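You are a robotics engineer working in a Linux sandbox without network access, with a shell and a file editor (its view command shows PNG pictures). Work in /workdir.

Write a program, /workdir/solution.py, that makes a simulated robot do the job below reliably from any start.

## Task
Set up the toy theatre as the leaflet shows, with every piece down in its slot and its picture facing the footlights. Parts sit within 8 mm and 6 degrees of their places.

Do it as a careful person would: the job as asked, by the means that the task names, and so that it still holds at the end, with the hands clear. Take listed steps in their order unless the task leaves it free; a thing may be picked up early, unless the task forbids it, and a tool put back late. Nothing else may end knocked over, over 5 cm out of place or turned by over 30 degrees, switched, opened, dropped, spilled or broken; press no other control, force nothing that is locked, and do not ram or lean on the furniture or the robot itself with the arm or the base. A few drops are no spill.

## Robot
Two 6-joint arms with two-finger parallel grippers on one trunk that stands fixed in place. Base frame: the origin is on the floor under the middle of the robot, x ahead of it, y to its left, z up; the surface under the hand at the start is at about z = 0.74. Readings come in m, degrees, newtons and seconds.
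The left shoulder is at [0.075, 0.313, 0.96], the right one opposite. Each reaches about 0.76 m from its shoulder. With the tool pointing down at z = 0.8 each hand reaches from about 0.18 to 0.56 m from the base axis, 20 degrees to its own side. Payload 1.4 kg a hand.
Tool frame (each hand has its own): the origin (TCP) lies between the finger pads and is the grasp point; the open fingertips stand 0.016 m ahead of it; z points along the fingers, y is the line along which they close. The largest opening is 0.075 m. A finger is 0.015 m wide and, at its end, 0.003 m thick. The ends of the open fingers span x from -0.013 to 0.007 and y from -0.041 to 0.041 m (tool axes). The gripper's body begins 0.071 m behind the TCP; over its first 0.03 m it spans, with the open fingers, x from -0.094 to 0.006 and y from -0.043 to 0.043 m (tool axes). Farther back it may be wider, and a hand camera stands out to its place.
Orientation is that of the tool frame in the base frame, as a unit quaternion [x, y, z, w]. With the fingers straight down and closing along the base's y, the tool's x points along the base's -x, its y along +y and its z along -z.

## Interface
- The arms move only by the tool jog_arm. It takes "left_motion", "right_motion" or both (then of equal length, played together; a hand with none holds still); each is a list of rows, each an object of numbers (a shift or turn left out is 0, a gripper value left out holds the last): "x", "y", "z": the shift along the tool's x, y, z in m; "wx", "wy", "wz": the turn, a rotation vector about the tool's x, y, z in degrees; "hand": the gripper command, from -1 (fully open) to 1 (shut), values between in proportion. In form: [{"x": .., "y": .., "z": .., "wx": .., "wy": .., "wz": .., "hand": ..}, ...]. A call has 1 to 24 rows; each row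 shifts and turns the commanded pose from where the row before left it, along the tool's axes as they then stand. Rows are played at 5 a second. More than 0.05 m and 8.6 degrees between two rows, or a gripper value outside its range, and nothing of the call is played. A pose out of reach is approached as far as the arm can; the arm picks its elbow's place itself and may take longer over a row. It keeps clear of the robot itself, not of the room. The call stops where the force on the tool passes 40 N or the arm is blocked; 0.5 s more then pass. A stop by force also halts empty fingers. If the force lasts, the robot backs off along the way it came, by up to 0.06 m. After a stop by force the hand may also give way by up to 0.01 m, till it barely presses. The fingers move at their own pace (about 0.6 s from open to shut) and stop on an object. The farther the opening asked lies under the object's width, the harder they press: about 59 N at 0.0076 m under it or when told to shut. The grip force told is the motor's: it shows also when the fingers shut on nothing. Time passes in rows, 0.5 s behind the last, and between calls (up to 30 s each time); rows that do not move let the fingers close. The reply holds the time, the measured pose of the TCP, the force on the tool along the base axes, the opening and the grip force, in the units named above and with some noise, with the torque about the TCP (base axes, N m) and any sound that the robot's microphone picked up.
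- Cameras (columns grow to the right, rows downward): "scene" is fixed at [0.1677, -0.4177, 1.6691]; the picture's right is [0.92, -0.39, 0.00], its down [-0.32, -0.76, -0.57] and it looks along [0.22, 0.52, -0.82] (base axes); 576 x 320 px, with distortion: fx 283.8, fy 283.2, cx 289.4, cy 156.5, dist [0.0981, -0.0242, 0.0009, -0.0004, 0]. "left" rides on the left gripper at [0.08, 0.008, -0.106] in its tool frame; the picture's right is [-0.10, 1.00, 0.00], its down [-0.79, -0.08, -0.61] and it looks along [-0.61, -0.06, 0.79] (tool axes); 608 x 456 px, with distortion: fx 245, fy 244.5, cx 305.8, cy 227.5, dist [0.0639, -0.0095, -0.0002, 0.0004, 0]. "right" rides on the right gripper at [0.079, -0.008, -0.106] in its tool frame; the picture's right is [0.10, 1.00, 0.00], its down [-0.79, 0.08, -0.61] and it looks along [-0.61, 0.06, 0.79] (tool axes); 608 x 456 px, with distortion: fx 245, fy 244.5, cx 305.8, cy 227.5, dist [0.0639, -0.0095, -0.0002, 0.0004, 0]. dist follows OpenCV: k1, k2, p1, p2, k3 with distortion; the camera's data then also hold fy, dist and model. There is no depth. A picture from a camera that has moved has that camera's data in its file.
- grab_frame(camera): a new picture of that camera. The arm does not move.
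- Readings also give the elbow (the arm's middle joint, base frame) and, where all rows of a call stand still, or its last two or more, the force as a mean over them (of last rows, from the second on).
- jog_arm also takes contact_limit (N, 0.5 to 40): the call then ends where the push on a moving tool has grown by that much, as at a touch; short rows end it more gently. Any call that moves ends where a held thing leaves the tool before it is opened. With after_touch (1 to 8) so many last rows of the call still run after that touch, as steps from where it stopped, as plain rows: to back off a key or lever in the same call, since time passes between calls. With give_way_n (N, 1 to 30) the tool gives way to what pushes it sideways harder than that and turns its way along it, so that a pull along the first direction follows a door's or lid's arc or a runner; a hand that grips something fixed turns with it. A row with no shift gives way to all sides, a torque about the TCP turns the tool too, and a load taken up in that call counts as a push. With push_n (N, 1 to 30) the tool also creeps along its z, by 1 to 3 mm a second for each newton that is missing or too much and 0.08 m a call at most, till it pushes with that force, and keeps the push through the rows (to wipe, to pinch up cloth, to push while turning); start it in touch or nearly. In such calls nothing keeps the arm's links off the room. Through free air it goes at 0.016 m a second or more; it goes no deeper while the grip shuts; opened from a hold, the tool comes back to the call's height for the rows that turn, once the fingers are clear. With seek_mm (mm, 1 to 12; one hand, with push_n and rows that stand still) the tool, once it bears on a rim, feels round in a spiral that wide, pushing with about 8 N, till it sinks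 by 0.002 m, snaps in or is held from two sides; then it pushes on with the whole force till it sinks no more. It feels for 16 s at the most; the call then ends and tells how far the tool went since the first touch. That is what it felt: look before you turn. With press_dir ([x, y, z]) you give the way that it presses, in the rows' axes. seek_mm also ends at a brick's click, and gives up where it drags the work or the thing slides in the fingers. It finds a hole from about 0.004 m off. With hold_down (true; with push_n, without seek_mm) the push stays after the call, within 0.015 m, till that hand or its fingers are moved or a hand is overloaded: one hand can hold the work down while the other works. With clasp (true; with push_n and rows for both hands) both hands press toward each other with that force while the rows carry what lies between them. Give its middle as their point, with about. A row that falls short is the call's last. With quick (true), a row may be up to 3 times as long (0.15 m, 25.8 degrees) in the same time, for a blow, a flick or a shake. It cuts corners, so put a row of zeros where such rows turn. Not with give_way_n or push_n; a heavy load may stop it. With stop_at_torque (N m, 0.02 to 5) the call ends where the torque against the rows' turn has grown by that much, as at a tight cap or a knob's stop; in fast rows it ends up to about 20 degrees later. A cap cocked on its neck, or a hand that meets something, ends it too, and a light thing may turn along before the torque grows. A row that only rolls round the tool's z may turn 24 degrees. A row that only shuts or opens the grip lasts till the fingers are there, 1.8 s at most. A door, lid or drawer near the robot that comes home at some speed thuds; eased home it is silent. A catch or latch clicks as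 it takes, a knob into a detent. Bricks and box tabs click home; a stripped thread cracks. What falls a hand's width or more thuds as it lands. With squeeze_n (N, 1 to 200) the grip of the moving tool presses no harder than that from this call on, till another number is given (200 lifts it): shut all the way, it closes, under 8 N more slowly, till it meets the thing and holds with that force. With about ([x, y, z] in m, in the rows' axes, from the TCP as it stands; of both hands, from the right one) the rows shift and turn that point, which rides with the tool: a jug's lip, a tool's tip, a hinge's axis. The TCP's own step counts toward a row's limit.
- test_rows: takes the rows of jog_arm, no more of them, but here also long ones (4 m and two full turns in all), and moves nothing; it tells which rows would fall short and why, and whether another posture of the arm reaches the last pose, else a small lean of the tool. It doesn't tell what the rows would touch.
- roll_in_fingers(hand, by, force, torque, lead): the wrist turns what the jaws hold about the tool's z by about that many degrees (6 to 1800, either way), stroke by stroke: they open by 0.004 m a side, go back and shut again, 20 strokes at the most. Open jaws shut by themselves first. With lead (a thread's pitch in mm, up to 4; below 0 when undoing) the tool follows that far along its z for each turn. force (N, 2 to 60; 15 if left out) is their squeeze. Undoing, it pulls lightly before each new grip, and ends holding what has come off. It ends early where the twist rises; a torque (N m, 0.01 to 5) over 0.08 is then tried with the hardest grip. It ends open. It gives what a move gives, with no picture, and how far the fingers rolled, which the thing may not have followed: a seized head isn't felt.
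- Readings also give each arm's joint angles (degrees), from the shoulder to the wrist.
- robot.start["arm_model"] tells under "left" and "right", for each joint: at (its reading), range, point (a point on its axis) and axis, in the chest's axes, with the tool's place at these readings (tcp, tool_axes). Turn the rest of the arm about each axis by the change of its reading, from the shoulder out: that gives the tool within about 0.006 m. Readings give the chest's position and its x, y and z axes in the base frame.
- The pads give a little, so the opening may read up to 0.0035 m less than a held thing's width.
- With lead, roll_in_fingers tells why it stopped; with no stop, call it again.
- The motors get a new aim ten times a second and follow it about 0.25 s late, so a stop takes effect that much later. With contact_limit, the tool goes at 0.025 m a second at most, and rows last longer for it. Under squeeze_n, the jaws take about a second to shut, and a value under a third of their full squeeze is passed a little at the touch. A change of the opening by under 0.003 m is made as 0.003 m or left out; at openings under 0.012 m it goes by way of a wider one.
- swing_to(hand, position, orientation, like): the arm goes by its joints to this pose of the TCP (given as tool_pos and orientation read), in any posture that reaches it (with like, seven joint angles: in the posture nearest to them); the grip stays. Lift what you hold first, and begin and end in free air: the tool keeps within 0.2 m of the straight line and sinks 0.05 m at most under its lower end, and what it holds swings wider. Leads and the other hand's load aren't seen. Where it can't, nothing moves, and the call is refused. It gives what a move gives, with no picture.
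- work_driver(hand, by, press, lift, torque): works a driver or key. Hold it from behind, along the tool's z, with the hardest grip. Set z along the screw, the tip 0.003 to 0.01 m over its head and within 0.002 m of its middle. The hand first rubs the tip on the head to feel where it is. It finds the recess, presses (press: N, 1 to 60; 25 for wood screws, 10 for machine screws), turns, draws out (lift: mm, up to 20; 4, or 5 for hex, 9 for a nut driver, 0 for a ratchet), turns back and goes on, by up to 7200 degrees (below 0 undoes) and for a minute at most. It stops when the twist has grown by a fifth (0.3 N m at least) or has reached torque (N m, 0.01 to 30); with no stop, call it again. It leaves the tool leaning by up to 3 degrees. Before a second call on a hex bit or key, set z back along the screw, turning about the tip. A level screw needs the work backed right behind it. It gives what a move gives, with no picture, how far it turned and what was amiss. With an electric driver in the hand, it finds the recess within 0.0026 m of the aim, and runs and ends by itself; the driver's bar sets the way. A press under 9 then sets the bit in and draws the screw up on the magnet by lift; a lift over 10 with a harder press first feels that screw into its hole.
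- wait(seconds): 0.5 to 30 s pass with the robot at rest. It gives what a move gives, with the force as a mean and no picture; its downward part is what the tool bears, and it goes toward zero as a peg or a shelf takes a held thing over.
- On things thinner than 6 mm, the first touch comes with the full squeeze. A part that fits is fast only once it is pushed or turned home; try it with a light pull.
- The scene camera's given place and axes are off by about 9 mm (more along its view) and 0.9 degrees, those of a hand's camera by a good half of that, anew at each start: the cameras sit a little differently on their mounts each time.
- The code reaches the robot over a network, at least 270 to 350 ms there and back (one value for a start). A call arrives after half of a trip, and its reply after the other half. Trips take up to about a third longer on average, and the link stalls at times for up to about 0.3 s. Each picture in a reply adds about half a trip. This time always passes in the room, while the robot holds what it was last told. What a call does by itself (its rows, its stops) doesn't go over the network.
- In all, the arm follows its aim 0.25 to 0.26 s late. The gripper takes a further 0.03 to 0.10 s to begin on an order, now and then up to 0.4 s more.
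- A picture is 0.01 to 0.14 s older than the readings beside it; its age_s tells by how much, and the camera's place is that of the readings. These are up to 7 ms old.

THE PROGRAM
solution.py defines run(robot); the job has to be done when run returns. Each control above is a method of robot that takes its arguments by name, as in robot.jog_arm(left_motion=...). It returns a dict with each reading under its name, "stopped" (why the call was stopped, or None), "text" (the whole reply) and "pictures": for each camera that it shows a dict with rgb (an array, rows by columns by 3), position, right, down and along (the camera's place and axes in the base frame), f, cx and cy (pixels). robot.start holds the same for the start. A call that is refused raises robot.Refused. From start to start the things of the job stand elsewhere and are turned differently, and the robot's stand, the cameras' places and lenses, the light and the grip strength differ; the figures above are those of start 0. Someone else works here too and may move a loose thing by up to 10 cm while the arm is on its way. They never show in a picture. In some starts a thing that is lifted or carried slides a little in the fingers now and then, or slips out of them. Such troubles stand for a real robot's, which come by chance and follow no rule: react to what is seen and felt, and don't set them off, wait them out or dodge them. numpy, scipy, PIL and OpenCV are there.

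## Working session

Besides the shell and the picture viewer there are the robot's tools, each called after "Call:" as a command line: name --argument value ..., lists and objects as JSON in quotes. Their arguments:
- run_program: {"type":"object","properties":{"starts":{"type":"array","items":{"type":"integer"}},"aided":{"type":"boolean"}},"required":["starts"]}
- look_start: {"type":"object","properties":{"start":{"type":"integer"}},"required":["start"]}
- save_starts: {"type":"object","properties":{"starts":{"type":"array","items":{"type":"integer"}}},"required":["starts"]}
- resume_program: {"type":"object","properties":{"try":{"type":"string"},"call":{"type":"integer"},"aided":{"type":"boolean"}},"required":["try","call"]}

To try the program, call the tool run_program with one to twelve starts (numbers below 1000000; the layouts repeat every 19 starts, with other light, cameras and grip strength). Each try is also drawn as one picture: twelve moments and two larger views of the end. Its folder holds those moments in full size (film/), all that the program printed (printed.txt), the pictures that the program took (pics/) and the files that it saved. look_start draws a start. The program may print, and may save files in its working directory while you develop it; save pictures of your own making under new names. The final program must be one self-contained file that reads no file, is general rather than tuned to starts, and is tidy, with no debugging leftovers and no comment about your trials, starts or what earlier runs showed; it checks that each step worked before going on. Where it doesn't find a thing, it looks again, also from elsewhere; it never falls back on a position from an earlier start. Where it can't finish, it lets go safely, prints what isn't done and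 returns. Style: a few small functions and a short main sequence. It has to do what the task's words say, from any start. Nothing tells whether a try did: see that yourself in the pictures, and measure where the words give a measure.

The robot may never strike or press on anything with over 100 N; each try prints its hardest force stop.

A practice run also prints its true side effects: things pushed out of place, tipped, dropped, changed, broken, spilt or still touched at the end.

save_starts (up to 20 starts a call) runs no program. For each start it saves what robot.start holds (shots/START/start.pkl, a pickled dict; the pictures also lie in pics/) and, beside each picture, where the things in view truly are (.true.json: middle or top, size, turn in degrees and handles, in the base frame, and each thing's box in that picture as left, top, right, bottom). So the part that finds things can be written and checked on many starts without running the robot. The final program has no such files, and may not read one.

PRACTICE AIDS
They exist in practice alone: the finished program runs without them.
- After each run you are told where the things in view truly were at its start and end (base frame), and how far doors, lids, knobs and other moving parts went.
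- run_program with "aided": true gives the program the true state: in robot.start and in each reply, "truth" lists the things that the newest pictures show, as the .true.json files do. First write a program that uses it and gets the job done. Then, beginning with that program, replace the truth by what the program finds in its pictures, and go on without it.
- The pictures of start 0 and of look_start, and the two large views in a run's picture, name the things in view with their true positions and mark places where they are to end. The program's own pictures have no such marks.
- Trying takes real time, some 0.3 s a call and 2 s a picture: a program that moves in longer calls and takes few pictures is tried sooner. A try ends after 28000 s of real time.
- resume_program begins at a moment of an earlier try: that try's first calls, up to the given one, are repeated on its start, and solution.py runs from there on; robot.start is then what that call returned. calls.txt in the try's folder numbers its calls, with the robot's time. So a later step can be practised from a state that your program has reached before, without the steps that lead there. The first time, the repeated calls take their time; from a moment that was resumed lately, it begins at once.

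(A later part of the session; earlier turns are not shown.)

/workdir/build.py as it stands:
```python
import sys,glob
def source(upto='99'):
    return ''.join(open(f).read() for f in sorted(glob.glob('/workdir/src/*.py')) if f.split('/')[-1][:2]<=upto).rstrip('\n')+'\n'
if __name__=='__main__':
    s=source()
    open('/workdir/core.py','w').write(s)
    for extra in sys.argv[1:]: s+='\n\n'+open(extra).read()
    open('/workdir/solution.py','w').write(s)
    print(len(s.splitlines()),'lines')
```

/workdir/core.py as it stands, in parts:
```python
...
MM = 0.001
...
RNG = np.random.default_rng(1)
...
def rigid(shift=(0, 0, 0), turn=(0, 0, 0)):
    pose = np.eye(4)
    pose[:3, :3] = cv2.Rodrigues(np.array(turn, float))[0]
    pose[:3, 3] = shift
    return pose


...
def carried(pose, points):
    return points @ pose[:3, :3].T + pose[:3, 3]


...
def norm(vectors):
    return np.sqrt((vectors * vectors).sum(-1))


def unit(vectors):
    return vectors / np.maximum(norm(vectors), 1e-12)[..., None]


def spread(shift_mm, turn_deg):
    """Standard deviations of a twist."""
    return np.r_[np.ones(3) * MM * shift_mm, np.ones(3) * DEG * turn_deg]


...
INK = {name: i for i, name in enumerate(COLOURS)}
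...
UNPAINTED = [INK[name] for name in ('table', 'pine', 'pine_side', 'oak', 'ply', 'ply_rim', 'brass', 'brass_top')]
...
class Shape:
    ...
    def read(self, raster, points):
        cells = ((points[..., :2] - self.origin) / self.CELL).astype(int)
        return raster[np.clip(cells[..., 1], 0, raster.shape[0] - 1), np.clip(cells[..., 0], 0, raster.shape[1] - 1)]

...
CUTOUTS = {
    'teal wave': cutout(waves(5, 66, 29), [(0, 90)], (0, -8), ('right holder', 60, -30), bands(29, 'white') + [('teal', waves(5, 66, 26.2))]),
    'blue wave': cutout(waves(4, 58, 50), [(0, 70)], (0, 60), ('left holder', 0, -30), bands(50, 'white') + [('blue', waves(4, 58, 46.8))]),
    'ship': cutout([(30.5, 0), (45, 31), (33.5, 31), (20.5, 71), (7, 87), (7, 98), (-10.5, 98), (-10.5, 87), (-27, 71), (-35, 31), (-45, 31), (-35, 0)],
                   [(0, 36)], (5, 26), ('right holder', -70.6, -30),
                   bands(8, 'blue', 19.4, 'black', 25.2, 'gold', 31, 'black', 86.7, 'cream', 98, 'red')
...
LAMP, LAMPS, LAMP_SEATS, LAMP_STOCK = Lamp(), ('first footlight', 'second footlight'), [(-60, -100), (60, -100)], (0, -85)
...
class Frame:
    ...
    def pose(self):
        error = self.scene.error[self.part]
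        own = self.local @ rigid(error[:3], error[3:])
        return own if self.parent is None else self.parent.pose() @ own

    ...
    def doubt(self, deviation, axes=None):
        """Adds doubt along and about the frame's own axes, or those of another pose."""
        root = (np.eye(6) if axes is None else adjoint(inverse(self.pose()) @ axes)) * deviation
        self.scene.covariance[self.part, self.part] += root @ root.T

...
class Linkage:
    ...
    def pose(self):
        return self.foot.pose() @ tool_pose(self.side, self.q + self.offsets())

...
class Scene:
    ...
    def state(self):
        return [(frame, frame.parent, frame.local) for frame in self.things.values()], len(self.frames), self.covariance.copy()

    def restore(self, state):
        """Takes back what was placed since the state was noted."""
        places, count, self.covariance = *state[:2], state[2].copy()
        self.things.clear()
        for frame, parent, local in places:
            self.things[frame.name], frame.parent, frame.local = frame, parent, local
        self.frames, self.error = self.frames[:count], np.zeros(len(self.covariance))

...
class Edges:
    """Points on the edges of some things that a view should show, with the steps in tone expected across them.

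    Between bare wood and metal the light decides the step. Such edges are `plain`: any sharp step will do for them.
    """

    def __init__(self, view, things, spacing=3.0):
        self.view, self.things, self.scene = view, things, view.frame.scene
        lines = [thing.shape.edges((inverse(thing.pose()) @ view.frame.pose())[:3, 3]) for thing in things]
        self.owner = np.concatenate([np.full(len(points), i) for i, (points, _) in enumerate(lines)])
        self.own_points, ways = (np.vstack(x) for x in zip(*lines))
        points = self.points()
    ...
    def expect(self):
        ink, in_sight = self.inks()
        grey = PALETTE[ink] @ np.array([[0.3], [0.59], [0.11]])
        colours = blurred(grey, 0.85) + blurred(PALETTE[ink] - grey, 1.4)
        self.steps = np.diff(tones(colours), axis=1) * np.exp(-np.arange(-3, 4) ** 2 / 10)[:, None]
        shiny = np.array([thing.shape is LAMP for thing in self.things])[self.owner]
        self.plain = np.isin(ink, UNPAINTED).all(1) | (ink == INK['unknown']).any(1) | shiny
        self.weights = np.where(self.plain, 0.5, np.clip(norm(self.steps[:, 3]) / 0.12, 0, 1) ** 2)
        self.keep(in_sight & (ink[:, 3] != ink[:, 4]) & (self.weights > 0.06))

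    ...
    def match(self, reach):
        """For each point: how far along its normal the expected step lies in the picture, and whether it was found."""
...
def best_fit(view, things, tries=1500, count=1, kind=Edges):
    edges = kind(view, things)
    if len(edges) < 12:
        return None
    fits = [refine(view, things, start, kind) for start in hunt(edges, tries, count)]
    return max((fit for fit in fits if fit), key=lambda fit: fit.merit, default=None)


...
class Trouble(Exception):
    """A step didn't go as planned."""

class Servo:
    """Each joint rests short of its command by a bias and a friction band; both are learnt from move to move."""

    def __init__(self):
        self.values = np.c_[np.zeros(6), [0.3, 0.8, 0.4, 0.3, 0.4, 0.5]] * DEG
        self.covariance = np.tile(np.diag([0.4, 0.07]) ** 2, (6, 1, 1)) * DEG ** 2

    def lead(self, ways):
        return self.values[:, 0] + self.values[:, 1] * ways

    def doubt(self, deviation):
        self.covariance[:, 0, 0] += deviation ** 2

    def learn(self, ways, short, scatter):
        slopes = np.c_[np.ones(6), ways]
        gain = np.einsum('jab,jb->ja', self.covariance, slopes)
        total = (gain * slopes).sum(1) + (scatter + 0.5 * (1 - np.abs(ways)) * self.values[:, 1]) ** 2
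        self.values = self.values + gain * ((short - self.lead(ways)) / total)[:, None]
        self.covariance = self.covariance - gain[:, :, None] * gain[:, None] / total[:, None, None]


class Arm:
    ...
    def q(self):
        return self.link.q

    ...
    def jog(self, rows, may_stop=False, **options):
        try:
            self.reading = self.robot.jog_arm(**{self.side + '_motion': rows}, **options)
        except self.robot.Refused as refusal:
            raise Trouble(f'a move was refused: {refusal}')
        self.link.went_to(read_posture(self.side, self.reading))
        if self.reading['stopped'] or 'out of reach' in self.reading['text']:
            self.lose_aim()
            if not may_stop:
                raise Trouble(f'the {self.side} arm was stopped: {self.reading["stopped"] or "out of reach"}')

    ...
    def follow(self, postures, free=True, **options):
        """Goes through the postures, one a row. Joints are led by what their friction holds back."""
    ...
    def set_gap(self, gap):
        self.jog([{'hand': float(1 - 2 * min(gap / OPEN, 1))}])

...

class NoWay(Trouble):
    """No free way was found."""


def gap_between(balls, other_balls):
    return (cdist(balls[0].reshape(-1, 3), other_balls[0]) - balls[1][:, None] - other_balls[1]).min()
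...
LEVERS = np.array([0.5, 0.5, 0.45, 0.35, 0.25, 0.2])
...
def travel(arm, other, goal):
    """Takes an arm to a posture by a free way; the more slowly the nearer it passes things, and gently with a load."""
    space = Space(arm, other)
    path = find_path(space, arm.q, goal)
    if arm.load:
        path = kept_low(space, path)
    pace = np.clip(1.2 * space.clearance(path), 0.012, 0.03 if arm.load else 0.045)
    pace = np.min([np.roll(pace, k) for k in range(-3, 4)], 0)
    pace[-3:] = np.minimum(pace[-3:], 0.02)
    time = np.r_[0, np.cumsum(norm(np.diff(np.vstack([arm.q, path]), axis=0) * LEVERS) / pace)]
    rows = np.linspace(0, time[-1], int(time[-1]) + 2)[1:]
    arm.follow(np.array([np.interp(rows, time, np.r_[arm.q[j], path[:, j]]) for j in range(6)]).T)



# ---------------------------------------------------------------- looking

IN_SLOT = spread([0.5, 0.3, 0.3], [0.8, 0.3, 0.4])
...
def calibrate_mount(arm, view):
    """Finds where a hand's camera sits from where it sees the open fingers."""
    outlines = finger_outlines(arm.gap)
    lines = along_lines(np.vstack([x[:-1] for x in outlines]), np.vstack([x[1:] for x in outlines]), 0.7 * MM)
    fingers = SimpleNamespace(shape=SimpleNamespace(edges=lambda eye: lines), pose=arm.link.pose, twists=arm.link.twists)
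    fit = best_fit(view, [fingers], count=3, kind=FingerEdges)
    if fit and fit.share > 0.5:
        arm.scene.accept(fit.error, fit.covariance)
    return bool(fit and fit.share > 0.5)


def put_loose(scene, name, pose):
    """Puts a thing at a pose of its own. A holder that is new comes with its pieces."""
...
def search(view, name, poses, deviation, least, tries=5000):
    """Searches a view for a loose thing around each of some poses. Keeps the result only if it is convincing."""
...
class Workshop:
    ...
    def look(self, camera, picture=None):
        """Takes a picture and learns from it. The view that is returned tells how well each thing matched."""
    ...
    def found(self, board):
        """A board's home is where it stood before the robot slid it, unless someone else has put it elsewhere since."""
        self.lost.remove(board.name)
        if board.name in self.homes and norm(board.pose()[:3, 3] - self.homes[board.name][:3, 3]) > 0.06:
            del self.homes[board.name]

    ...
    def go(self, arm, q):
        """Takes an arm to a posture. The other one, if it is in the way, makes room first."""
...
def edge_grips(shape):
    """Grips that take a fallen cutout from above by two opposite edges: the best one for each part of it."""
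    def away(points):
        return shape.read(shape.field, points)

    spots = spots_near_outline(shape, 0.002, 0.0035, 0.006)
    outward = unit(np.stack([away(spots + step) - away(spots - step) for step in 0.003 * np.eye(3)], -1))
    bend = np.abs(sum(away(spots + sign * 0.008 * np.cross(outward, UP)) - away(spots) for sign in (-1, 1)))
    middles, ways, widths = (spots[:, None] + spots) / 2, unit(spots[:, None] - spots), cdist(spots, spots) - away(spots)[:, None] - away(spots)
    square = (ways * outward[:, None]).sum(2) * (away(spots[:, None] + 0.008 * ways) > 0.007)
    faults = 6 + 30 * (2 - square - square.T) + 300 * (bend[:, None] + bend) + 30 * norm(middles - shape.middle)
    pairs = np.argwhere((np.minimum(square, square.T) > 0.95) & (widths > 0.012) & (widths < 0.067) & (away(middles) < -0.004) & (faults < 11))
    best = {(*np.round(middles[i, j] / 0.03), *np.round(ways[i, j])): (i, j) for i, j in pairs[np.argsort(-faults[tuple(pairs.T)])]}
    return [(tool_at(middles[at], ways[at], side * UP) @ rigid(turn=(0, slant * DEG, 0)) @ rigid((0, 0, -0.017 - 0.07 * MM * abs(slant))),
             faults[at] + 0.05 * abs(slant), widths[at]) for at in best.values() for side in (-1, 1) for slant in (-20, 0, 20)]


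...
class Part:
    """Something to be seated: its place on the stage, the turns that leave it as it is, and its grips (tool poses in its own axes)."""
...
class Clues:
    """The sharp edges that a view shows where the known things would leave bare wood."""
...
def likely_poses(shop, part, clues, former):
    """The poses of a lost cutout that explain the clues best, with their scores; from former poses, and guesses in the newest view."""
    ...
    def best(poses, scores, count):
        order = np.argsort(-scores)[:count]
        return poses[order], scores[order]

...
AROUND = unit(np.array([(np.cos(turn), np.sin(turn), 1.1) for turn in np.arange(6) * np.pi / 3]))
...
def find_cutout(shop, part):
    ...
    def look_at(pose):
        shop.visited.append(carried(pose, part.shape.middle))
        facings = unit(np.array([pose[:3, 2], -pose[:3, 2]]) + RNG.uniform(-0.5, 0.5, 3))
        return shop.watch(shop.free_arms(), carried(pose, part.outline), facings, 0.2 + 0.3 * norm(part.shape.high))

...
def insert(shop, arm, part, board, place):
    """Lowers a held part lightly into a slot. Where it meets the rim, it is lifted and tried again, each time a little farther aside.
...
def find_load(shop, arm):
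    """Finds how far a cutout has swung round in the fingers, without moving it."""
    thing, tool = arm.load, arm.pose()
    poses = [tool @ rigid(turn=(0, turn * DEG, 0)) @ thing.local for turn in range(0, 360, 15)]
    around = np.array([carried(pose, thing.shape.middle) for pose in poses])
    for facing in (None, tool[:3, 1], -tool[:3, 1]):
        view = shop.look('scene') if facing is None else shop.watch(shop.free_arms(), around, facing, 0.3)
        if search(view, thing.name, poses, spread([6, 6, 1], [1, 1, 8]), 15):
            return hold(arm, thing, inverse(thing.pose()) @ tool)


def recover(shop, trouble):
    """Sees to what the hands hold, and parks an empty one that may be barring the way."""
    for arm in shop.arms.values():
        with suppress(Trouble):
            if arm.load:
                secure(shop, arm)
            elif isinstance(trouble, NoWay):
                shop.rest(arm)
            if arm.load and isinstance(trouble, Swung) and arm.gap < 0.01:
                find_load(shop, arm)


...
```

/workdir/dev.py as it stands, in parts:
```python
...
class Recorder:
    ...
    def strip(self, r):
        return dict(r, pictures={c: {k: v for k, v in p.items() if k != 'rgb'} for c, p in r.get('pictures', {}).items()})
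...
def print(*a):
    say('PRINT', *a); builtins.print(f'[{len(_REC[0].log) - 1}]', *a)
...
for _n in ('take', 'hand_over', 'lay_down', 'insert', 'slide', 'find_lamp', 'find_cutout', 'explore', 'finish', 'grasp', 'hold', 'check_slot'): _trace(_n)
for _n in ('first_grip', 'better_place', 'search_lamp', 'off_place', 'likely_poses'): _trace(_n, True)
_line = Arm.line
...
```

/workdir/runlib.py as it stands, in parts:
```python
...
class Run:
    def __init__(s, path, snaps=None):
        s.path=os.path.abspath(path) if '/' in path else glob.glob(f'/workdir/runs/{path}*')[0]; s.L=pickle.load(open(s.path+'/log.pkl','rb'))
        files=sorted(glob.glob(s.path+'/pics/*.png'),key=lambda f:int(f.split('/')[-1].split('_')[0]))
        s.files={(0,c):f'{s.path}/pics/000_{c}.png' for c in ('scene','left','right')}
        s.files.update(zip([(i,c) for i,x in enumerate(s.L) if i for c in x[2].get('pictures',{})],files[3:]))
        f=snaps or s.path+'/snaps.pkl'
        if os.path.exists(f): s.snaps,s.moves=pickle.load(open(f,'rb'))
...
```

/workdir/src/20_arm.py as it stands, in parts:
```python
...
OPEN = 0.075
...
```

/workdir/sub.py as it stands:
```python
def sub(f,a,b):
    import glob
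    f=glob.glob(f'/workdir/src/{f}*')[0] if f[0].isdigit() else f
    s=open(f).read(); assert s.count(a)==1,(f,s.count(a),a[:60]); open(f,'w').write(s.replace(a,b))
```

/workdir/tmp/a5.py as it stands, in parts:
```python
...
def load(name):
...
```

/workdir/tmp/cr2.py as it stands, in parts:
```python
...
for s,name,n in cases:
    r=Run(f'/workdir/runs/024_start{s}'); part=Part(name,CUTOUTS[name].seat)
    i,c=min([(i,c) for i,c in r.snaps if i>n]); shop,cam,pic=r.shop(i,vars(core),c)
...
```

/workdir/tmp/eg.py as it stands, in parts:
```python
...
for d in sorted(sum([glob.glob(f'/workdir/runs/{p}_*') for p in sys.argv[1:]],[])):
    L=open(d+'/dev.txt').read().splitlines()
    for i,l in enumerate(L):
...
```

```bash
cd /workdir && python3 - <<'EOF'
from sub import sub
sub('60','''class NoWay(Trouble):
    """No free way was found."""


''','')
sub('50','''class Servo:''','''class NoWay(Trouble):
    """An arm has no free way to where it should go."""


class Servo:''')
sub('50','''            if not may_stop:
                raise Trouble(f'the {self.side} arm was stopped: {self.reading["stopped"] or "out of reach"}')''',
'''            if not may_stop and self.reading['stopped']:
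                raise Trouble(f'the {self.side} arm was stopped: {self.reading["stopped"]}')
            if not may_stop:
                raise NoWay(f'the {self.side} arm fell short of its aim')''')
sub('50','''        self.jog([{'hand': float(1 - 2 * min(gap / OPEN, 1))}])''','''        self.jog([{'hand': float(1 - 2 * min(gap / OPEN, 1))}], may_stop=True)''')
sub('60','''    """Takes an arm to a posture by a free way; the more slowly the nearer it passes things, and gently with a load."""''',
'''    """Takes an arm to a posture by a free way; the more slowly the nearer it passes things, and gently with a load.

    Where the robot bars the way after all, the arm goes a little way back.
    """''')
sub('60','''    rows = np.linspace(0, time[-1], int(time[-1]) + 2)[1:]
    arm.follow(np.array([np.interp(rows, time, np.r_[arm.q[j], path[:, j]]) for j in range(6)]).T)
''','''    rows = np.linspace(0, time[-1], int(time[-1]) + 2)
    postures = np.array([np.interp(rows, time, np.r_[arm.q[j], path[:, j]]) for j in range(6)]).T
    try:
        arm.follow(postures[1:])
    except NoWay:
        arm.follow(postures[np.argmin(norm((postures - arm.q) * LEVERS))::-1][:4])
        raise''')
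sub('40','''    Between bare wood and metal the light decides the step. Such edges are `plain`: any sharp step will do for them.''',
'''    Between bare wood and metal, and around a fallen cutout, the light decides the step. Such edges are `plain`: any sharp step will do.''')
sub('40','''        self.plain = np.isin(ink, UNPAINTED).all(1) | (ink == INK['unknown']).any(1) | shiny''',
'''        fallen = np.array([thing.parent is None and thing.name in CUTOUTS for thing in self.things])[self.owner]
        bare = np.isin(ink, UNPAINTED)
        self.plain = bare.all(1) | (ink == INK['unknown']).any(1) | shiny | (fallen & bare[:, 3:5].any(1))''')
sub('70',"SimpleNamespace(edges=lambda eye: lines), pose=","SimpleNamespace(edges=lambda eye: lines), parent=arm.link, pose=")
sub('80','''rigid((0, 0, -0.017 - 0.07 * MM * abs(slant))),
             faults[at] + 0.05 * abs(slant), widths[at]) for at in best.values() for side in (-1, 1) for slant in (-20, 0, 20)]''',
'''rigid((0, 0, -0.017 - 0.09 * MM * abs(slant))),
             faults[at] + 0.1 * abs(slant), widths[at]) for at in best.values() for side in (-1, 1) for slant in (-35, -18, 0, 18, 35)]''')
sub('85','''        facings = unit(np.array([pose[:3, 2], -pose[:3, 2]]) + RNG.uniform(-0.5, 0.5, 3))''',
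'''        facings = unit(np.array([pose[:3, 2], -pose[:3, 2]]) + 0.8 * AROUND[2 * len(clues) % 5])''')
sub('90',"spread([6, 6, 1], [1, 1, 8]), 15)","spread(5, 5), 15)")
sub('90',"isinstance(trouble, Swung) and arm.gap < 0.01:","isinstance(trouble, Swung) and arm.load.shape is not LAMP:")
EOF
python3 build.py dev.py; cat > tmp/e3.py <<'EOF'
import sys,re; sys.path.insert(0,'/workdir')
import importlib; core=importlib.import_module(sys.argv[1]); globals().update(vars(core))
from runlib import Run
np.set_printoptions(linewidth=200, suppress=True, precision=2)
for s in sys.argv[2:]:
    r=Run(f'/workdir/runs/024_start{s}'); L=open(r.path+'/dev.txt').read().splitlines(); eps=[]
    for l in L:
        n=int(re.match(r'\[(\d+)',l)[1]) if l.startswith('[') else 0
        if 'FIND_CUTOUT' in l: eps.append([l.split('FIND_CUTOUT')[1].strip(),n+1,[]])
        if 'likely_poses' in l: eps[-1][2].append(n)
    for name,first,views in eps:
        part=Part(name,(0,0)); clues=[]; res='-'
        for i in [first]+views[:8]:
            shop,cam,pic=r.shop(i,vars(core)); v=shop.look(cam,pic); clues.append(Clues(v))
            if i==first: poses=rigid(shop.last_places[name])[None]; continue
            poses,sc=likely_poses(shop,part,clues,poses); res+=f' {sc[0]:.1f}'
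            if sc[0]>.9:
                ms=[]
                for p in [poses[0], poses[0] @ rigid(turn=(0, np.pi, 0))]:
                    b=shop.scene.state(); t=put_loose(shop.scene,name,p); t.doubt(spread([5,5,3],3),rigid(carried(p,part.shape.middle))); f=best_fit(v,[t],5000,count=2); shop.scene.restore(b)
                    ms.append(f'n{p[2,2]:+.0f} {f.share:.2f}/{f.merit:.0f}' if f else '')
                res+=f'({", ".join(ms)})'
                if search(v,name,[poses[0], poses[0] @ rigid(turn=(0, np.pi, 0))],spread([5,5,3],3),15):
                    t=shop.things[name]; res+=f' FOUND {np.round(carried(t.pose(),part.shape.middle)*1000)} n{t.pose()[:3,2]}'; break
        print(s,name,first,res,flush=True)
EOF
nproc; (for s in 6 7 8 9 10 11 12 14; do OMP_NUM_THREADS=1 python3 tmp/e3.py core $s > tmp/e3_$s.txt 2>&1 & done; wait); cat tmp/e3_*.txt | cut -c1-260
```

```text
2491 lines
2
10 castle 34 - 0.5 0.8 1.3(n-1 0.94/70, n+1 0.63/50) FOUND [481. 362. 772.] n[ 0.08 -0.04 -1.  ]
10 teal wave 115 - 0.3 0.2 0.2 0.2 0.2 0.2 0.2 0.2
10 teal wave 144 - -0.1 0.0 0.0 0.1 0.2 0.2 0.2 0.2
11 ship 35 - 0.8 1.3(n+1 0.99/223, n-1 0.59/23) FOUND [252. -28. 743.] n[-0.05 -0.    1.  ]
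11 blue wave 94 - 0.4 1.0(n-1 0.98/65, n+1 0.99/114) FOUND [318. 311. 783.] n[-0.08  0.12  0.99]
11 blue wave 110 - 0.7 1.3(n-1 0.88/51, n+1 0.97/110) FOUND [318. 315. 773.] n[-0.05 -0.04  1.  ]
11 blue wave 151 - 0.6 1.2(n+1 0.99/111, n-1 1.00/66) FOUND [327. 321. 775.] n[0.01 0.01 1.  ]
11 cliff 198 - 0.7 1.3(n+1 0.99/88, n-1 0.61/29) FOUND [ 316. -267.  775.] n[-0.  0.  1.]
11 cliff 206 - 0.5 1.1(n+1 0.96/79, n-1 0.57/21) FOUND [ 317. -267.  774.] n[ 0.02 -0.    1.  ]
11 cliff 214 - 0.5 1.1(n+1 0.93/75, n-1 0.51/18) FOUND [ 317. -267.  773.] n[ 0.   -0.02  1.  ]
11 cliff 230 - 0.1 0.1 0.1 0.1 0.1 0.1 0.2 0.2
11 cliff 257 - 0.5 1.0(n+1 0.97/94, n-1 0.53/20) FOUND [ 316. -266.  774.] n[0.03 0.05 1.  ]
12 teal wave 32 - 1.0(n+1 0.56/25, n-1 0.96/42) FOUND [ 366. -272.  743.] n[-0.02  0.01 -1.  ]
12 ship 86 - 0.6 1.0(n+1 0.90/157, n-1 0.75/32) FOUND [596. -70. 740.] n[-0.02  0.02  1.  ]
12 lighthouse 107 - 0.6 1.2(n-1 0.87/49, n+1 0.46/26) FOUND [553.  74. 791.] n[-0. -0. -1.]
14 cliff 49 - 0.8 1.4(n-1 0.92/62, n+1 0.47/15) FOUND [466. -20. 791.] n[-0.01  0.02 -1.  ]
14 sky 107 - 0.5 1.0(n-1 0.96/113, n+1 0.47/48) FOUND [453.   4. 791.] n[-0. -0. -1.]
14 sky 121 - 0.6 0.7 1.2(n+1 0.46/38, n-1 0.97/99) FOUND [451.   1. 791.] n[-0. -0. -1.]
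14 arch 180 - 0.1 0.1 0.2 0.4 0.4 0.5 0.5 0.8
6 teal wave 34 - 0.9
6 ship 102 - 0.7 1.1(n-0 0.92/162, n+0 0.66/29) FOUND [ 454. -390.  811.] n[-0.99 -0.16  0.01]
7 blue wave 32 - 0.7 0.6 1.2(n-1 0.88/65, n+1 0.48/27) FOUND [513. -36. 791.] n[-0.02 -0.01 -1.  ]
7 castle 168 - 0.5 1.1(n-1 0.91/72, n+1 0.94/112) FOUND [504. 317. 774.] n[0.05 0.01 1.  ]
7 castle 183 - 0.7 1.3(n-1 0.96/79, n+1 0.97/117) FOUND [507. 343. 775.] n[0.02 0.01 1.  ]
7 tree 252 - 0.1 0.4 0.5 0.5 0.7 0.2 0.5 0.6
7 tree 275 - 0.0 0.0 0.0 0.0 0.0 0.1 0.1 0.1
8 cliff 33 - 0.4 0.9 1.4(n+1 0.99/71, n-1 0.58/20) FOUND [ 478. -209.  775.] n[-0.01  0.    1.  ]
8 sky 60 - 0.2 0.3 0.4 0.5 0.6 0.7 0.9(n+1 0.52/46, n-1 0.99/88) FOUND [502. 384. 813.] n[-0.53  0.29 -0.79]
8 sky 78 - 0.4 0.1 0.2 0.4 0.7 0.9(n-1 0.86/62, n+1 0.37/6) FOUND [520. 376. 792.] n[-0.25  0.46 -0.85]
8 sky 95 - 0.2 0.4 0.4 0.7 0.9(n+1 0.41/22, n-1 0.96/94) FOUND [520. 376. 793.] n[-0.25  0.46 -0.85]
8 sky 110 - 0.6 0.8 1.0(n+1 0.38/10, n-1 0.97/86) FOUND [520. 376. 793.] n[-0.25  0.46 -0.85]
8 sky 121 - 0.4 0.8 1.0(n+1 0.50/37, n-1 0.97/75) FOUND [520. 375. 794.] n[-0.25  0.46 -0.85]
8 arch 167 - 0.4 0.4 0.6 0.7 0.9(n-1 0.88/99, n+1 0.21/-103) FOUND [ 541. -249.  773.] n[-0.17  0.   -0.99]
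9 lighthouse 69 - 0.2 0.2 0.6 1.3(n-1 0.98/51, n+1 0.48/25) FOUND [600. 121. 743.] n[ 0. -0. -1.]
9 tree 96 - 1.2(n+1 0.63/55, n-1 0.92/78) FOUND [365.  40. 793.] n[-0.01 -0.   -1.  ]
9 sky 148 - 0.4 0.5 0.5 0.5 0.7 0.7 0.9 1.0(n-1 0.80/56, n+1 0.94/179) FOUND [503. 265. 786.] n[-0.    0.09  1.  ]bash: 28805 Killed                     OMP_NUM_THREADS=1 python3 tmp/e3.py core $s > tmp/e3_$s.txt 2>&1
```

```bash
cd /workdir && python3 build.py dev.py tmp/drop.py && df -h /workdir | tail -1
```

```text
2520 lines
/dev/vda        252G  7.5G   74G  10% /
```

Call:
run_program --starts '[6,7,8,9,10,11,13,16]' --aided true

```text
start 6: the program ran to its end; ended at 541 s after 195 calls; force stops 0; side effects: none; picture: runs/025_start6/film.png
truly, at the start (base frame, m): theatre stage middle [0.401, -0.002, 0.764], turned -89.0 degrees; blue wave cutout middle [0.348, 0.357, 0.786], turned -98.0 degrees; ship cutout middle [0.424, -0.278, 0.81], turned -78.0 degrees; teal wave cutout middle [0.45, -0.404, 0.775], turned -78.0 degrees; lighthouse cutout middle [0.509, -0.392, 0.829], turned -78.0 degrees; castle cutout middle [0.416, 0.408, 0.826], turned -98.0 degrees; tree cutout middle [0.399, 0.289, 0.834], turned -98.0 degrees; cliff cutout middle [0.484, -0.274, 0.832], turned -78.0 degrees; sky backdrop middle [0.467, 0.34, 0.841], turned -98.0 degrees; theatre arch middle [0.555, -0.32, 0.858], turned -78.0 degrees; brass footlight middle [0.557, 0.238, 0.76], turned 28.0 degrees; brass footlight middle [0.26, -0.327, 0.76], turned 87.0 degrees; scenery holder middle [0.378, 0.353, 0.756], turned -98.0 degrees; scenery holder middle [0.467, -0.339, 0.756], turned -78.0 degrees
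truly, at the end (base frame, m): theatre stage middle [0.401, -0.002, 0.764], turned -89.0 degrees; blue wave cutout middle [0.348, 0.357, 0.786], turned -98.0 degrees; ship cutout middle [0.427, -0.008, 0.826], turned -89.0 degrees; teal wave cutout middle [0.393, -0.003, 0.791], turned -89.0 degrees; lighthouse cutout middle [0.459, 0.086, 0.845], turned -89.0 degrees; castle cutout middle [0.416, 0.408, 0.826], turned -98.0 degrees; tree cutout middle [0.399, 0.289, 0.834], turned -98.0 degrees; cliff cutout middle [0.484, -0.274, 0.832], turned -78.0 degrees; sky backdrop middle [0.467, 0.34, 0.841], turned -98.0 degrees; theatre arch middle [0.555, -0.32, 0.858], turned -78.0 degrees; brass footlight middle [0.557, 0.238, 0.76], turned 28.0 degrees; brass footlight middle [0.26, -0.327, 0.76], turned 87.0 degrees; scenery holder middle [0.378, 0.353, 0.756], turned -98.0 degrees
['teal wave', 'ship', 'lighthouse']
[30] teal wave: dropped on purpose
[73] teal wave seated
[86] ship: dropped on purpose
[134] ship seated
[146] lighthouse: dropped on purpose
[191] lighthouse seated
[195] Not done: teal wave
calls 196 robot 541 real 634 cpu 118

start 7: the program ran to its end; ended at 586 s after 230 calls; force stops 0; side effects: none; picture: runs/025_start7/film.png
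truly, at the start (base frame, m): theatre stage middle [0.511, -0.059, 0.764], turned -87.0 degrees; blue wave cutout middle [0.468, 0.289, 0.786], turned -101.0 degrees; ship cutout middle [0.416, -0.338, 0.81], turned -86.0 degrees; teal wave cutout middle [0.425, -0.467, 0.775], turned -86.0 degrees; lighthouse cutout middle [0.485, -0.463, 0.829], turned -86.0 degrees; castle cutout middle [0.539, 0.337, 0.826], turned -101.0 degrees; tree cutout middle [0.516, 0.219, 0.834], turned -101.0 degrees; cliff cutout middle [0.477, -0.343, 0.832], turned -86.0 degrees; sky backdrop middle [0.586, 0.266, 0.841], turned -101.0 degrees; theatre arch middle [0.54, -0.399, 0.858], turned -86.0 degrees; brass footlight middle [0.34, 0.319, 0.76], turned 0.0 degrees; brass footlight middle [0.325, -0.189, 0.76], turned 88.0 degrees; scenery holder middle [0.498, 0.283, 0.756], turned -101.0 degrees; scenery holder middle [0.451, -0.405, 0.756], turned -86.0 degrees
truly, at the end (base frame, m): theatre stage middle [0.511, -0.059, 0.764], turned -87.0 degrees; blue wave cutout middle [0.571, -0.056, 0.802], turned -87.0 degrees; ship cutout middle [0.416, -0.338, 0.81], turned -86.0 degrees; teal wave cutout middle [0.425, -0.467, 0.775], turned -86.0 degrees; lighthouse cutout middle [0.485, -0.463, 0.829], turned -86.0 degrees; castle cutout middle [0.653, 0.095, 0.773], turned 143.0 degrees; tree cutout middle [0.48, -0.161, 0.85], turned -88.0 degrees; cliff cutout middle [0.477, -0.343, 0.832], turned -86.0 degrees; sky backdrop middle [0.585, 0.266, 0.841], turned -101.0 degrees; theatre arch middle [0.54, -0.399, 0.858], turned -86.0 degrees; brass footlight middle [0.34, 0.319, 0.76], turned 0.0 degrees; brass footlight middle [0.325, -0.189, 0.76], turned 88.0 degrees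; scenery holder middle [0.451, -0.405, 0.756], turned -86.0 degrees
['blue wave', 'castle', 'tree']
[30] blue wave: dropped on purpose
[48] blue wave: the fingers missed the blue wave
[59] blue wave: the fingers missed the blue wave
[70] blue wave: the fingers missed the blue wave
[132] blue wave: a short move is beyond the right arm
[138] blue wave seated
[152] castle: dropped on purpose
[162] castle: the castle cannot be reached
[162] castle: the castle cannot be reached
[162] castle GIVEN UP
[179] tree: dropped on purpose
[226] tree seated
[230] Not done: blue wave
calls 231 robot 586 real 728 cpu 164

start 8: the program ran to its end; ended at 406 s after 128 calls; force stops 0; side effects: none; picture: runs/025_start8/film.png
truly, at the start (base frame, m): theatre stage middle [0.509, 0.148, 0.764], turned -172.0 degrees; blue wave cutout middle [0.381, 0.49, 0.786], turned -88.0 degrees; ship cutout middle [0.385, -0.123, 0.81], turned -90.0 degrees; teal wave cutout middle [0.385, -0.252, 0.775], turned -90.0 degrees; lighthouse cutout middle [0.445, -0.252, 0.829], turned -90.0 degrees; castle cutout middle [0.438, 0.552, 0.826], turned -88.0 degrees; tree cutout middle [0.443, 0.432, 0.834], turned -88.0 degrees; cliff cutout middle [0.445, -0.132, 0.832], turned -90.0 degrees; sky backdrop middle [0.501, 0.495, 0.841], turned -88.0 degrees; theatre arch middle [0.505, -0.193, 0.858], turned -90.0 degrees; brass footlight middle [0.294, 0.159, 0.76], turned -9.0 degrees; brass footlight middle [0.601, -0.081, 0.76], turned 166.0 degrees; scenery holder middle [0.415, -0.192, 0.756], turned -90.0 degrees; scenery holder middle [0.411, 0.491, 0.756], turned -88.0 degrees
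truly, at the end (base frame, m): theatre stage middle [0.509, 0.148, 0.764], turned -172.0 degrees; blue wave cutout middle [0.381, 0.49, 0.786], turned -88.0 degrees; ship cutout middle [0.386, -0.123, 0.81], turned -90.0 degrees; teal wave cutout middle [0.385, -0.252, 0.775], turned -90.0 degrees; lighthouse cutout middle [0.445, -0.252, 0.829], turned -90.0 degrees; castle cutout middle [0.438, 0.552, 0.826], turned -88.0 degrees; tree cutout middle [0.443, 0.432, 0.834], turned -88.0 degrees; sky backdrop middle [0.616, 0.403, 0.748], turned -90.0 degrees; theatre arch middle [0.498, 0.219, 0.874], turned -172.0 degrees; brass footlight middle [0.294, 0.159, 0.76], turned -9.0 degrees; brass footlight middle [0.601, -0.081, 0.76], turned 166.0 degrees; scenery holder middle [0.41, 0.491, 0.756], turned -88.0 degrees; scenery holder middle [0.415, -0.192, 0.756], turned -90.0 degrees
['cliff', 'sky', 'arch']
[30] cliff: dropped on purpose
[37] cliff: the cliff cannot be reached
[37] cliff: the cliff cannot be reached
[37] cliff GIVEN UP
[51] sky: dropped on purpose
[58] sky: the sky cannot be reached
[58] sky: the sky cannot be reached
[58] sky GIVEN UP
[74] arch: dropped on purpose
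[124] arch seated
[128] Not done: cliff
calls 129 robot 406 real 526 cpu 145

start 9: the program ran to its end; ended at 620 s after 213 calls; force stops 0; side effects: none; picture: runs/025_start9/film.png
truly, at the start (base frame, m): theatre stage middle [0.444, 0.063, 0.764], turned -88.0 degrees; blue wave cutout middle [0.375, 0.396, 0.786], turned -79.0 degrees; ship cutout middle [0.448, -0.209, 0.81], turned -106.0 degrees; teal wave cutout middle [0.413, -0.333, 0.775], turned -106.0 degrees; lighthouse cutout middle [0.47, -0.35, 0.829], turned -106.0 degrees; castle cutout middle [0.423, 0.467, 0.826], turned -79.0 degrees; tree cutout middle [0.445, 0.349, 0.834], turned -79.0 degrees; cliff cutout middle [0.503, -0.235, 0.832], turned -106.0 degrees; sky backdrop middle [0.493, 0.419, 0.841], turned -79.0 degrees; theatre arch middle [0.544, -0.309, 0.858], turned -106.0 degrees; brass footlight middle [0.58, 0.268, 0.76], turned -91.0 degrees; brass footlight middle [0.275, -0.056, 0.76], turned 0.0 degrees; scenery holder middle [0.405, 0.402, 0.756], turned -79.0 degrees; scenery holder middle [0.458, -0.284, 0.756], turned -106.0 degrees
truly, at the end (base frame, m): theatre stage middle [0.444, 0.063, 0.764], turned -88.0 degrees; blue wave cutout middle [0.375, 0.396, 0.786], turned -79.0 degrees; ship cutout middle [0.448, -0.209, 0.81], turned -106.0 degrees; teal wave cutout middle [0.413, -0.333, 0.775], turned -106.0 degrees; lighthouse cutout middle [0.501, 0.153, 0.845], turned -88.0 degrees; castle cutout middle [0.423, 0.467, 0.826], turned -79.0 degrees; tree cutout middle [0.411, -0.038, 0.85], turned -88.0 degrees; cliff cutout middle [0.503, -0.235, 0.832], turned -106.0 degrees; sky backdrop middle [0.54, 0.066, 0.857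], turned -88.0 degrees; theatre arch middle [0.544, -0.309, 0.858], turned -106.0 degrees; brass footlight middle [0.522, 0.262, 0.749], turned 140.0 degrees; brass footlight middle [0.275, -0.056, 0.76], turned 0.0 degrees; scenery holder middle [0.405, 0.402, 0.756], turned -79.0 degrees
['lighthouse', 'tree', 'sky']
[31] lighthouse: dropped on purpose
[78] lighthouse seated
[92] tree: dropped on purpose
[102] tree: the tree is not seen where it was
[144] tree seated
[156] sky: dropped on purpose
[210] sky seated
[213] Not done: lighthouse
calls 214 robot 619 real 772 cpu 173

start 10: the program ran to its end; ended at 678 s after 206 calls; force stops 0; side effects: none; picture: runs/025_start10/film.png
truly, at the start (base frame, m): theatre stage middle [0.394, 0.112, 0.764], turned 1.0 degrees; blue wave cutout middle [0.446, 0.403, 0.786], turned -87.0 degrees; ship cutout middle [0.395, -0.099, 0.81], turned -91.0 degrees; teal wave cutout middle [0.392, -0.228, 0.775], turned -91.0 degrees; lighthouse cutout middle [0.452, -0.229, 0.829], turned -91.0 degrees; castle cutout middle [0.502, 0.466, 0.826], turned -87.0 degrees; tree cutout middle [0.51, 0.347, 0.834], turned -87.0 degrees; cliff cutout middle [0.455, -0.109, 0.832], turned -91.0 degrees; sky backdrop middle [0.566, 0.41, 0.841], turned -87.0 degrees; theatre arch middle [0.513, -0.17, 0.858], turned -91.0 degrees; brass footlight middle [0.328, 0.467, 0.76], turned -24.0 degrees; brass footlight middle [0.602, -0.17, 0.76], turned -38.0 degrees; scenery holder middle [0.476, 0.405, 0.756], turned -87.0 degrees; scenery holder middle [0.423, -0.168, 0.756], turned -91.0 degrees
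truly, at the end (base frame, m): theatre stage middle [0.394, 0.112, 0.764], turned 1.0 degrees; blue wave cutout middle [0.446, 0.403, 0.786], turned -87.0 degrees; ship cutout middle [0.395, -0.099, 0.81], turned -91.0 degrees; teal wave cutout middle [0.393, 0.104, 0.791], turned 1.0 degrees; lighthouse cutout middle [0.452, -0.229, 0.829], turned -91.0 degrees; castle cutout middle [0.481, 0.173, 0.842], turned 0.0 degrees; tree cutout middle [0.51, 0.347, 0.834], turned -87.0 degrees; cliff cutout middle [0.455, -0.11, 0.832], turned -92.0 degrees; sky backdrop middle [0.566, 0.41, 0.841], turned -87.0 degrees; theatre arch middle [0.488, 0.059, 0.79], turned -15.0 degrees; brass footlight middle [0.328, 0.467, 0.76], turned -24.0 degrees; brass footlight middle [0.602, -0.17, 0.76], turned -38.0 degrees
['castle', 'teal wave', 'arch']
[32] castle: dropped on purpose
[77] castle seated
[89] teal wave: dropped on purpose
[130] teal wave seated
[144] arch: dropped on purpose
[171] arch: the arch was not found
[201] arch: the arch was not found
[201] arch GIVEN UP
[206] Not done: castle
calls 207 robot 678 real 829 cpu 243

start 11: the program ran to its end; ended at 556 s after 199 calls; force stops 0; side effects: none; picture: runs/025_start11/film.png
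truly, at the start (base frame, m): theatre stage middle [0.464, -0.001, 0.764], turned 6.0 degrees; blue wave cutout middle [0.301, 0.298, 0.786], turned -80.0 degrees; ship cutout middle [0.332, -0.266, 0.81], turned -74.0 degrees; teal wave cutout middle [0.368, -0.39, 0.775], turned -74.0 degrees; lighthouse cutout middle [0.425, -0.374, 0.829], turned -74.0 degrees; castle cutout middle [0.35, 0.368, 0.826], turned -80.0 degrees; tree cutout middle [0.371, 0.25, 0.834], turned -80.0 degrees; cliff cutout middle [0.392, -0.258, 0.832], turned -74.0 degrees; sky backdrop middle [0.419, 0.319, 0.841], turned -80.0 degrees; theatre arch middle [0.466, -0.299, 0.858], turned -74.0 degrees; brass footlight middle [0.282, 0.519, 0.749], turned 24.0 degrees; brass footlight middle [0.572, -0.375, 0.76], turned 68.0 degrees; scenery holder middle [0.331, 0.304, 0.756], turned -80.0 degrees; scenery holder middle [0.38, -0.324, 0.756], turned -74.0 degrees
truly, at the end (base frame, m): theatre stage middle [0.464, -0.001, 0.764], turned 6.0 degrees; blue wave cutout middle [0.458, 0.058, 0.802], turned 6.0 degrees; ship cutout middle [0.468, 0.025, 0.826], turned 5.0 degrees; teal wave cutout middle [0.368, -0.39, 0.775], turned -74.0 degrees; lighthouse cutout middle [0.425, -0.374, 0.829], turned -74.0 degrees; castle cutout middle [0.35, 0.368, 0.826], turned -80.0 degrees; tree cutout middle [0.371, 0.25, 0.834], turned -80.0 degrees; cliff cutout middle [0.369, -0.047, 0.848], turned 6.0 degrees; sky backdrop middle [0.419, 0.319, 0.841], turned -80.0 degrees; theatre arch middle [0.466, -0.299, 0.858], turned -74.0 degrees; brass footlight middle [0.282, 0.519, 0.749], turned 24.0 degrees; brass footlight middle [0.572, -0.375, 0.76], turned 68.0 degrees; scenery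 holder middle [0.331, 0.304, 0.756], turned -80.0 degrees; scenery holder middle [0.38, -0.324, 0.756], turned -74.0 degrees
['ship', 'blue wave', 'cliff']
[31] ship: dropped on purpose
[76] ship seated
[88] blue wave: dropped on purpose
[111] blue wave: the blue wave was not found
[138] blue wave seated
[149] cliff: dropped on purpose
[195] cliff seated
[199] Not done: ship
calls 200 robot 556 real 698 cpu 157

start 13: the program ran to its end; ended at 478 s after 161 calls; force stops 0; side effects: theatre far is still touched; picture: runs/025_start13/film.png
truly, at the start (base frame, m): theatre stage middle [0.347, -0.036, 0.764], turned -89.0 degrees; blue wave cutout middle [0.285, 0.284, 0.786], turned -97.0 degrees; ship cutout middle [0.349, -0.308, 0.81], turned -79.0 degrees; teal wave cutout middle [0.373, -0.434, 0.775], turned -79.0 degrees; lighthouse cutout middle [0.432, -0.423, 0.829], turned -79.0 degrees; castle cutout middle [0.352, 0.336, 0.826], turned -97.0 degrees; tree cutout middle [0.337, 0.217, 0.834], turned -97.0 degrees; cliff cutout middle [0.409, -0.305, 0.832], turned -79.0 degrees; sky backdrop middle [0.404, 0.269, 0.841], turned -97.0 degrees; theatre arch middle [0.48, -0.353, 0.858], turned -79.0 degrees; brass footlight middle [0.203, 0.364, 0.76], turned 157.0 degrees; brass footlight middle [0.217, -0.355, 0.76], turned 63.0 degrees; scenery holder middle [0.315, 0.28, 0.756], turned -97.0 degrees; scenery holder middle [0.391, -0.37, 0.756], turned -79.0 degrees; leaflet middle [0.651, -0.099, 0.873], turned -92.0 degrees
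truly, at the end (base frame, m): theatre stage middle [0.347, -0.036, 0.764], turned -89.0 degrees; blue wave cutout middle [0.421, -0.005, 0.845], turned -94.0 degrees; ship cutout middle [0.349, -0.308, 0.81], turned -79.0 degrees; teal wave cutout middle [0.373, -0.434, 0.775], turned -79.0 degrees; lighthouse cutout middle [0.432, -0.423, 0.829], turned -79.0 degrees; castle cutout middle [0.356, 0.283, 0.774], turned -172.0 degrees; tree cutout middle [0.337, 0.217, 0.834], turned -96.0 degrees; cliff cutout middle [0.409, -0.305, 0.832], turned -79.0 degrees; sky backdrop middle [0.405, 0.269, 0.841], turned -97.0 degrees; theatre arch middle [0.48, -0.353, 0.858], turned -79.0 degrees; brass footlight middle [0.203, 0.364, 0.76], turned 157.0 degrees; brass footlight middle [0.217, -0.355, 0.76], turned 63.0 degrees; scenery holder middle [0.315, 0.28, 0.756], turned -97.0 degrees; leaflet middle [0.651, -0.099, 0.873], turned -92.0 degrees; scenery holder middle [0.391, -0.37, 0.756], turned -79.0 degrees
['blue wave', 'castle', 'tree']
[31] blue wave: dropped on purpose
[37] blue wave: the blue wave is not seen in the hand
[49] blue wave: the blue wave is not seen in the hand
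[62] blue wave: the blue wave is not seen in the hand
[71] blue wave: the blue wave is not seen in the hand
[80] blue wave: the blue wave is not seen in the hand
[92] blue wave: the blue wave is not seen in the hand
[104] blue wave: the blue wave is not seen in the hand
[115] blue wave: the blue wave is not seen in the hand
[127] blue wave: the blue wave is not seen in the hand
[139] blue wave: the blue wave is not seen in the hand
[158] castle: dropped on purpose
rocess_time(); out = f(*a, **k)
                                    ~^^^^^^^^^
  File "solution.py", line 1923, in find_cutout
    clues, poses, scores = [Clues(shop.look('scene'))], np.array(slots + [rigid(shop.last_places[part.name])]), [len(slots)]
                                  ~~~~~~~~~^^^^^^^^^
  File "solution.py", line 2434, in _logged_look
    *[f'grip{mmdeg(twist_between(_GRIP[0], inverse(t.local)))}' for t in loads if t and _GRIP], *[f'seat{where(self)}' for t in loads if t and _PART])
                                                                                                         ~~~~~^^^^^^
  File "solution.py", line 2440, in where
    part, board, place = _PART; return mmdeg(twist_between(board.pose() @ place, shop.things[part.name].pose()))
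                                                                                 ~~~~~~~~~~~^^^^^^^^^^^
KeyError: 'castle'

calls 162 robot 477 real 721 cpu 170

start 16: the program ran to its end; ended at 592 s after 217 calls; force stops 0; side effects: none; picture: runs/025_start16/film.png
truly, at the start (base frame, m): theatre stage middle [0.437, 0.059, 0.764], turned -87.0 degrees; blue wave cutout middle [0.357, 0.379, 0.786], turned -75.0 degrees; ship cutout middle [0.309, -0.236, 0.81], turned -81.0 degrees; teal wave cutout middle [0.33, -0.364, 0.775], turned -81.0 degrees; lighthouse cutout middle [0.39, -0.354, 0.829], turned -81.0 degrees; castle cutout middle [0.399, 0.452, 0.826], turned -75.0 degrees; tree cutout middle [0.431, 0.337, 0.834], turned -75.0 degrees; cliff cutout middle [0.37, -0.235, 0.832], turned -81.0 degrees; sky backdrop middle [0.473, 0.41, 0.841], turned -75.0 degrees; theatre arch middle [0.439, -0.285, 0.858], turned -81.0 degrees; brass footlight middle [0.336, 0.526, 0.76], turned -162.0 degrees; brass footlight middle [0.52, -0.224, 0.76], turned -34.0 degrees; scenery holder middle [0.386, 0.387, 0.756], turned -75.0 degrees; scenery holder middle [0.35, -0.299, 0.756], turned -81.0 degrees
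truly, at the end (base frame, m): theatre stage middle [0.437, 0.059, 0.764], turned -87.0 degrees; blue wave cutout middle [0.357, 0.379, 0.786], turned -75.0 degrees; ship cutout middle [0.309, -0.236, 0.81], turned -81.0 degrees; teal wave cutout middle [0.429, 0.059, 0.791], turned -87.0 degrees; lighthouse cutout middle [0.389, -0.354, 0.829], turned -81.0 degrees; castle cutout middle [0.501, -0.025, 0.842], turned -88.0 degrees; tree cutout middle [0.431, 0.337, 0.834], turned -75.0 degrees; cliff cutout middle [0.37, -0.235, 0.832], turned -81.0 degrees; sky backdrop middle [0.473, 0.41, 0.841], turned -75.0 degrees; theatre arch middle [0.368, 0.057, 0.874], turned -87.0 degrees; brass footlight middle [0.336, 0.526, 0.76], turned -162.0 degrees; brass footlight middle [0.617, -0.271, 0.749], turned 142.0 degrees; scenery holder middle [0.35, -0.299, 0.756], turned -81.0 degrees; scenery holder middle [0.386, 0.387, 0.756], turned -75.0 degrees
['castle', 'teal wave', 'arch']
[31] castle: dropped on purpose
[81] castle seated
[95] teal wave: dropped on purpose
[141] teal wave seated
[154] arch: dropped on purpose
[214] arch seated
[217] Not done: castle
calls 218 robot 592 real 747 cpu 160
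```

```bash
cd /workdir && awk -F'[][ ]' '$2>=22 && $2<=64' runs/025_start13/dev.txt | grep -v "  line\|off_pl" | cut -c1-220; ls runs/025_start13/v0[345]*
```

```text
[22 61s] look right left ho:0.90 second :0.93 
[24 64s] look right left ho:0.92 second :0.81 
[26 68s]   got [-2.9  0.   0.   0.  -0.3  0. ] gap 0.0041
[26 68s] HOLD right blue wave [-2. 38.  0.]
[28 73s] INSERT  right blue wave stage [ 0. 60.  0.]
[29 78s] DROP blue wave [280.13 251.06 838.9 ]
[31 81s] PRINT blue wave: dropped on purpose
[32 82s] INSERT  right blue wave stage [ 0. 60.  0.]
[34 89s] look right stage:0.94 left ho:0.87 leaflet:1.00  grip[-0.  0.  0.  0. -0.  0.] seat[-9.1 61.6  5.5 -0.2  1.3 -3. ]
[37 101s] look left right h:0.95 stage:0.80 leaflet:0.61 blue wa:0.52  grip[-0.  0.  0.  0. -0.  0.] seat[-9.2 61.6  5.4 -0.3  1.3 -3. ]
[37 101s] PRINT blue wave: the blue wave is not seen in the hand
[39 104s] look scene right h:0.92 left ho:0.99 stage:0.98 leaflet:0.75  grip[-0.  0.  0.  0. -0.  0.] seat[-9.  61.9  4.1 -0.4  1.2 -2.9]
[41 108s] look left right h:0.98 left ho:0.91 stage:0.82 leaflet:0.75 blue wa:0.06  grip[-0.  0.  0.  0. -0.  0.] seat[-9.  62.   4.1 -0.4  1.2 -2.9]
[44 120s] look left right h:0.82 stage:0.95 left ho:0.62 sky:0.62 leaflet:0.91 blue wa:0.15  grip[-0.  0.  0.  0. -0.  0.] seat[-9.  62.   4.1 -0.3  1.2 -2.9]
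[44 120s] INSERT  right blue wave stage [ 0. 60.  0.]
[46 135s] look right stage:0.95 left ho:0.87 leaflet:0.99  grip[-0.  0.  0.  0. -0.  0.] seat[-8.3 61.2  2.4 -0.4  0.5 -2.9]
[49 144s] look left stage:0.89 left ho:0.93 right h:0.90 leaflet:0.63 blue wa:0.02  grip[-0.  0.  0.  0. -0.  0.] seat[-8.4 61.2  2.4 -0.4  0.5 -2.9]
[49 144s] PRINT blue wave: the blue wave is not seen in the hand
[51 147s] look scene right h:0.90 left ho:0.95 stage:0.80 leaflet:0.73  grip[-0.  0.  0.  0. -0.  0.] seat[-10.1  61.6   1.8  -0.3   0.6  -3. ]
[53 151s] look left right h:0.96 stage:0.76 left ho:0.87 leaflet:0.65 blue wa:0.01  grip[-0.  0.  0.  0. -0.  0.] seat[-10.1  61.6   1.8  -0.3   0.6  -3. ]
[56 163s] look left stage:0.96 left ho:0.89 leaflet:0.94 blue wa:0.64  grip[-22.5   0.1 -10.9  -0.   -4.9  -0. ] seat[ 0.  37.7  1.4 -0.1  0.6  1.9]
[56 163s] INSERT  right blue wave left holder [  0. -30.   0.]
[60 179s] look right left ho:0.88 second :0.95  grip[-22.5   0.1 -10.9  -0.   -4.9  -0. ] seat[-11.   46.4   3.2   1.3   0.5  -2.6]
[62 184s] look left left ho:0.78 castle:0.59 tree:0.54 right h:0.90 stage:0.98 leaflet:0.96 blue wa:0.50  grip[-22.7   0.1 -10.9  -0.   -4.9  -0. ] seat[-10.9  46.3   3.1   1.3   0.5  -2.6]
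[62 184s] PRINT blue wave: the blue wave is not seen in the hand
[64 187s] look scene right h:0.98 left ho:0.96 stage:0.84 leaflet:0.77  grip[-22.8   0.1 -10.9  -0.   -4.9  -0. ] seat[-11.9  46.7   3.6   1.2   0.5  -2.6]
runs/025_start13/v034_right.jpg
runs/025_start13/v037_left.jpg
runs/025_start13/v039_scene.jpg
runs/025_start13/v041_left.jpg
runs/025_start13/v044_left.jpg
runs/025_start13/v046_right.jpg
runs/025_start13/v049_left.jpg
runs/025_start13/v051_scene.jpg
runs/025_start13/v053_left.jpg
runs/025_start13/v056_left.jpg
```

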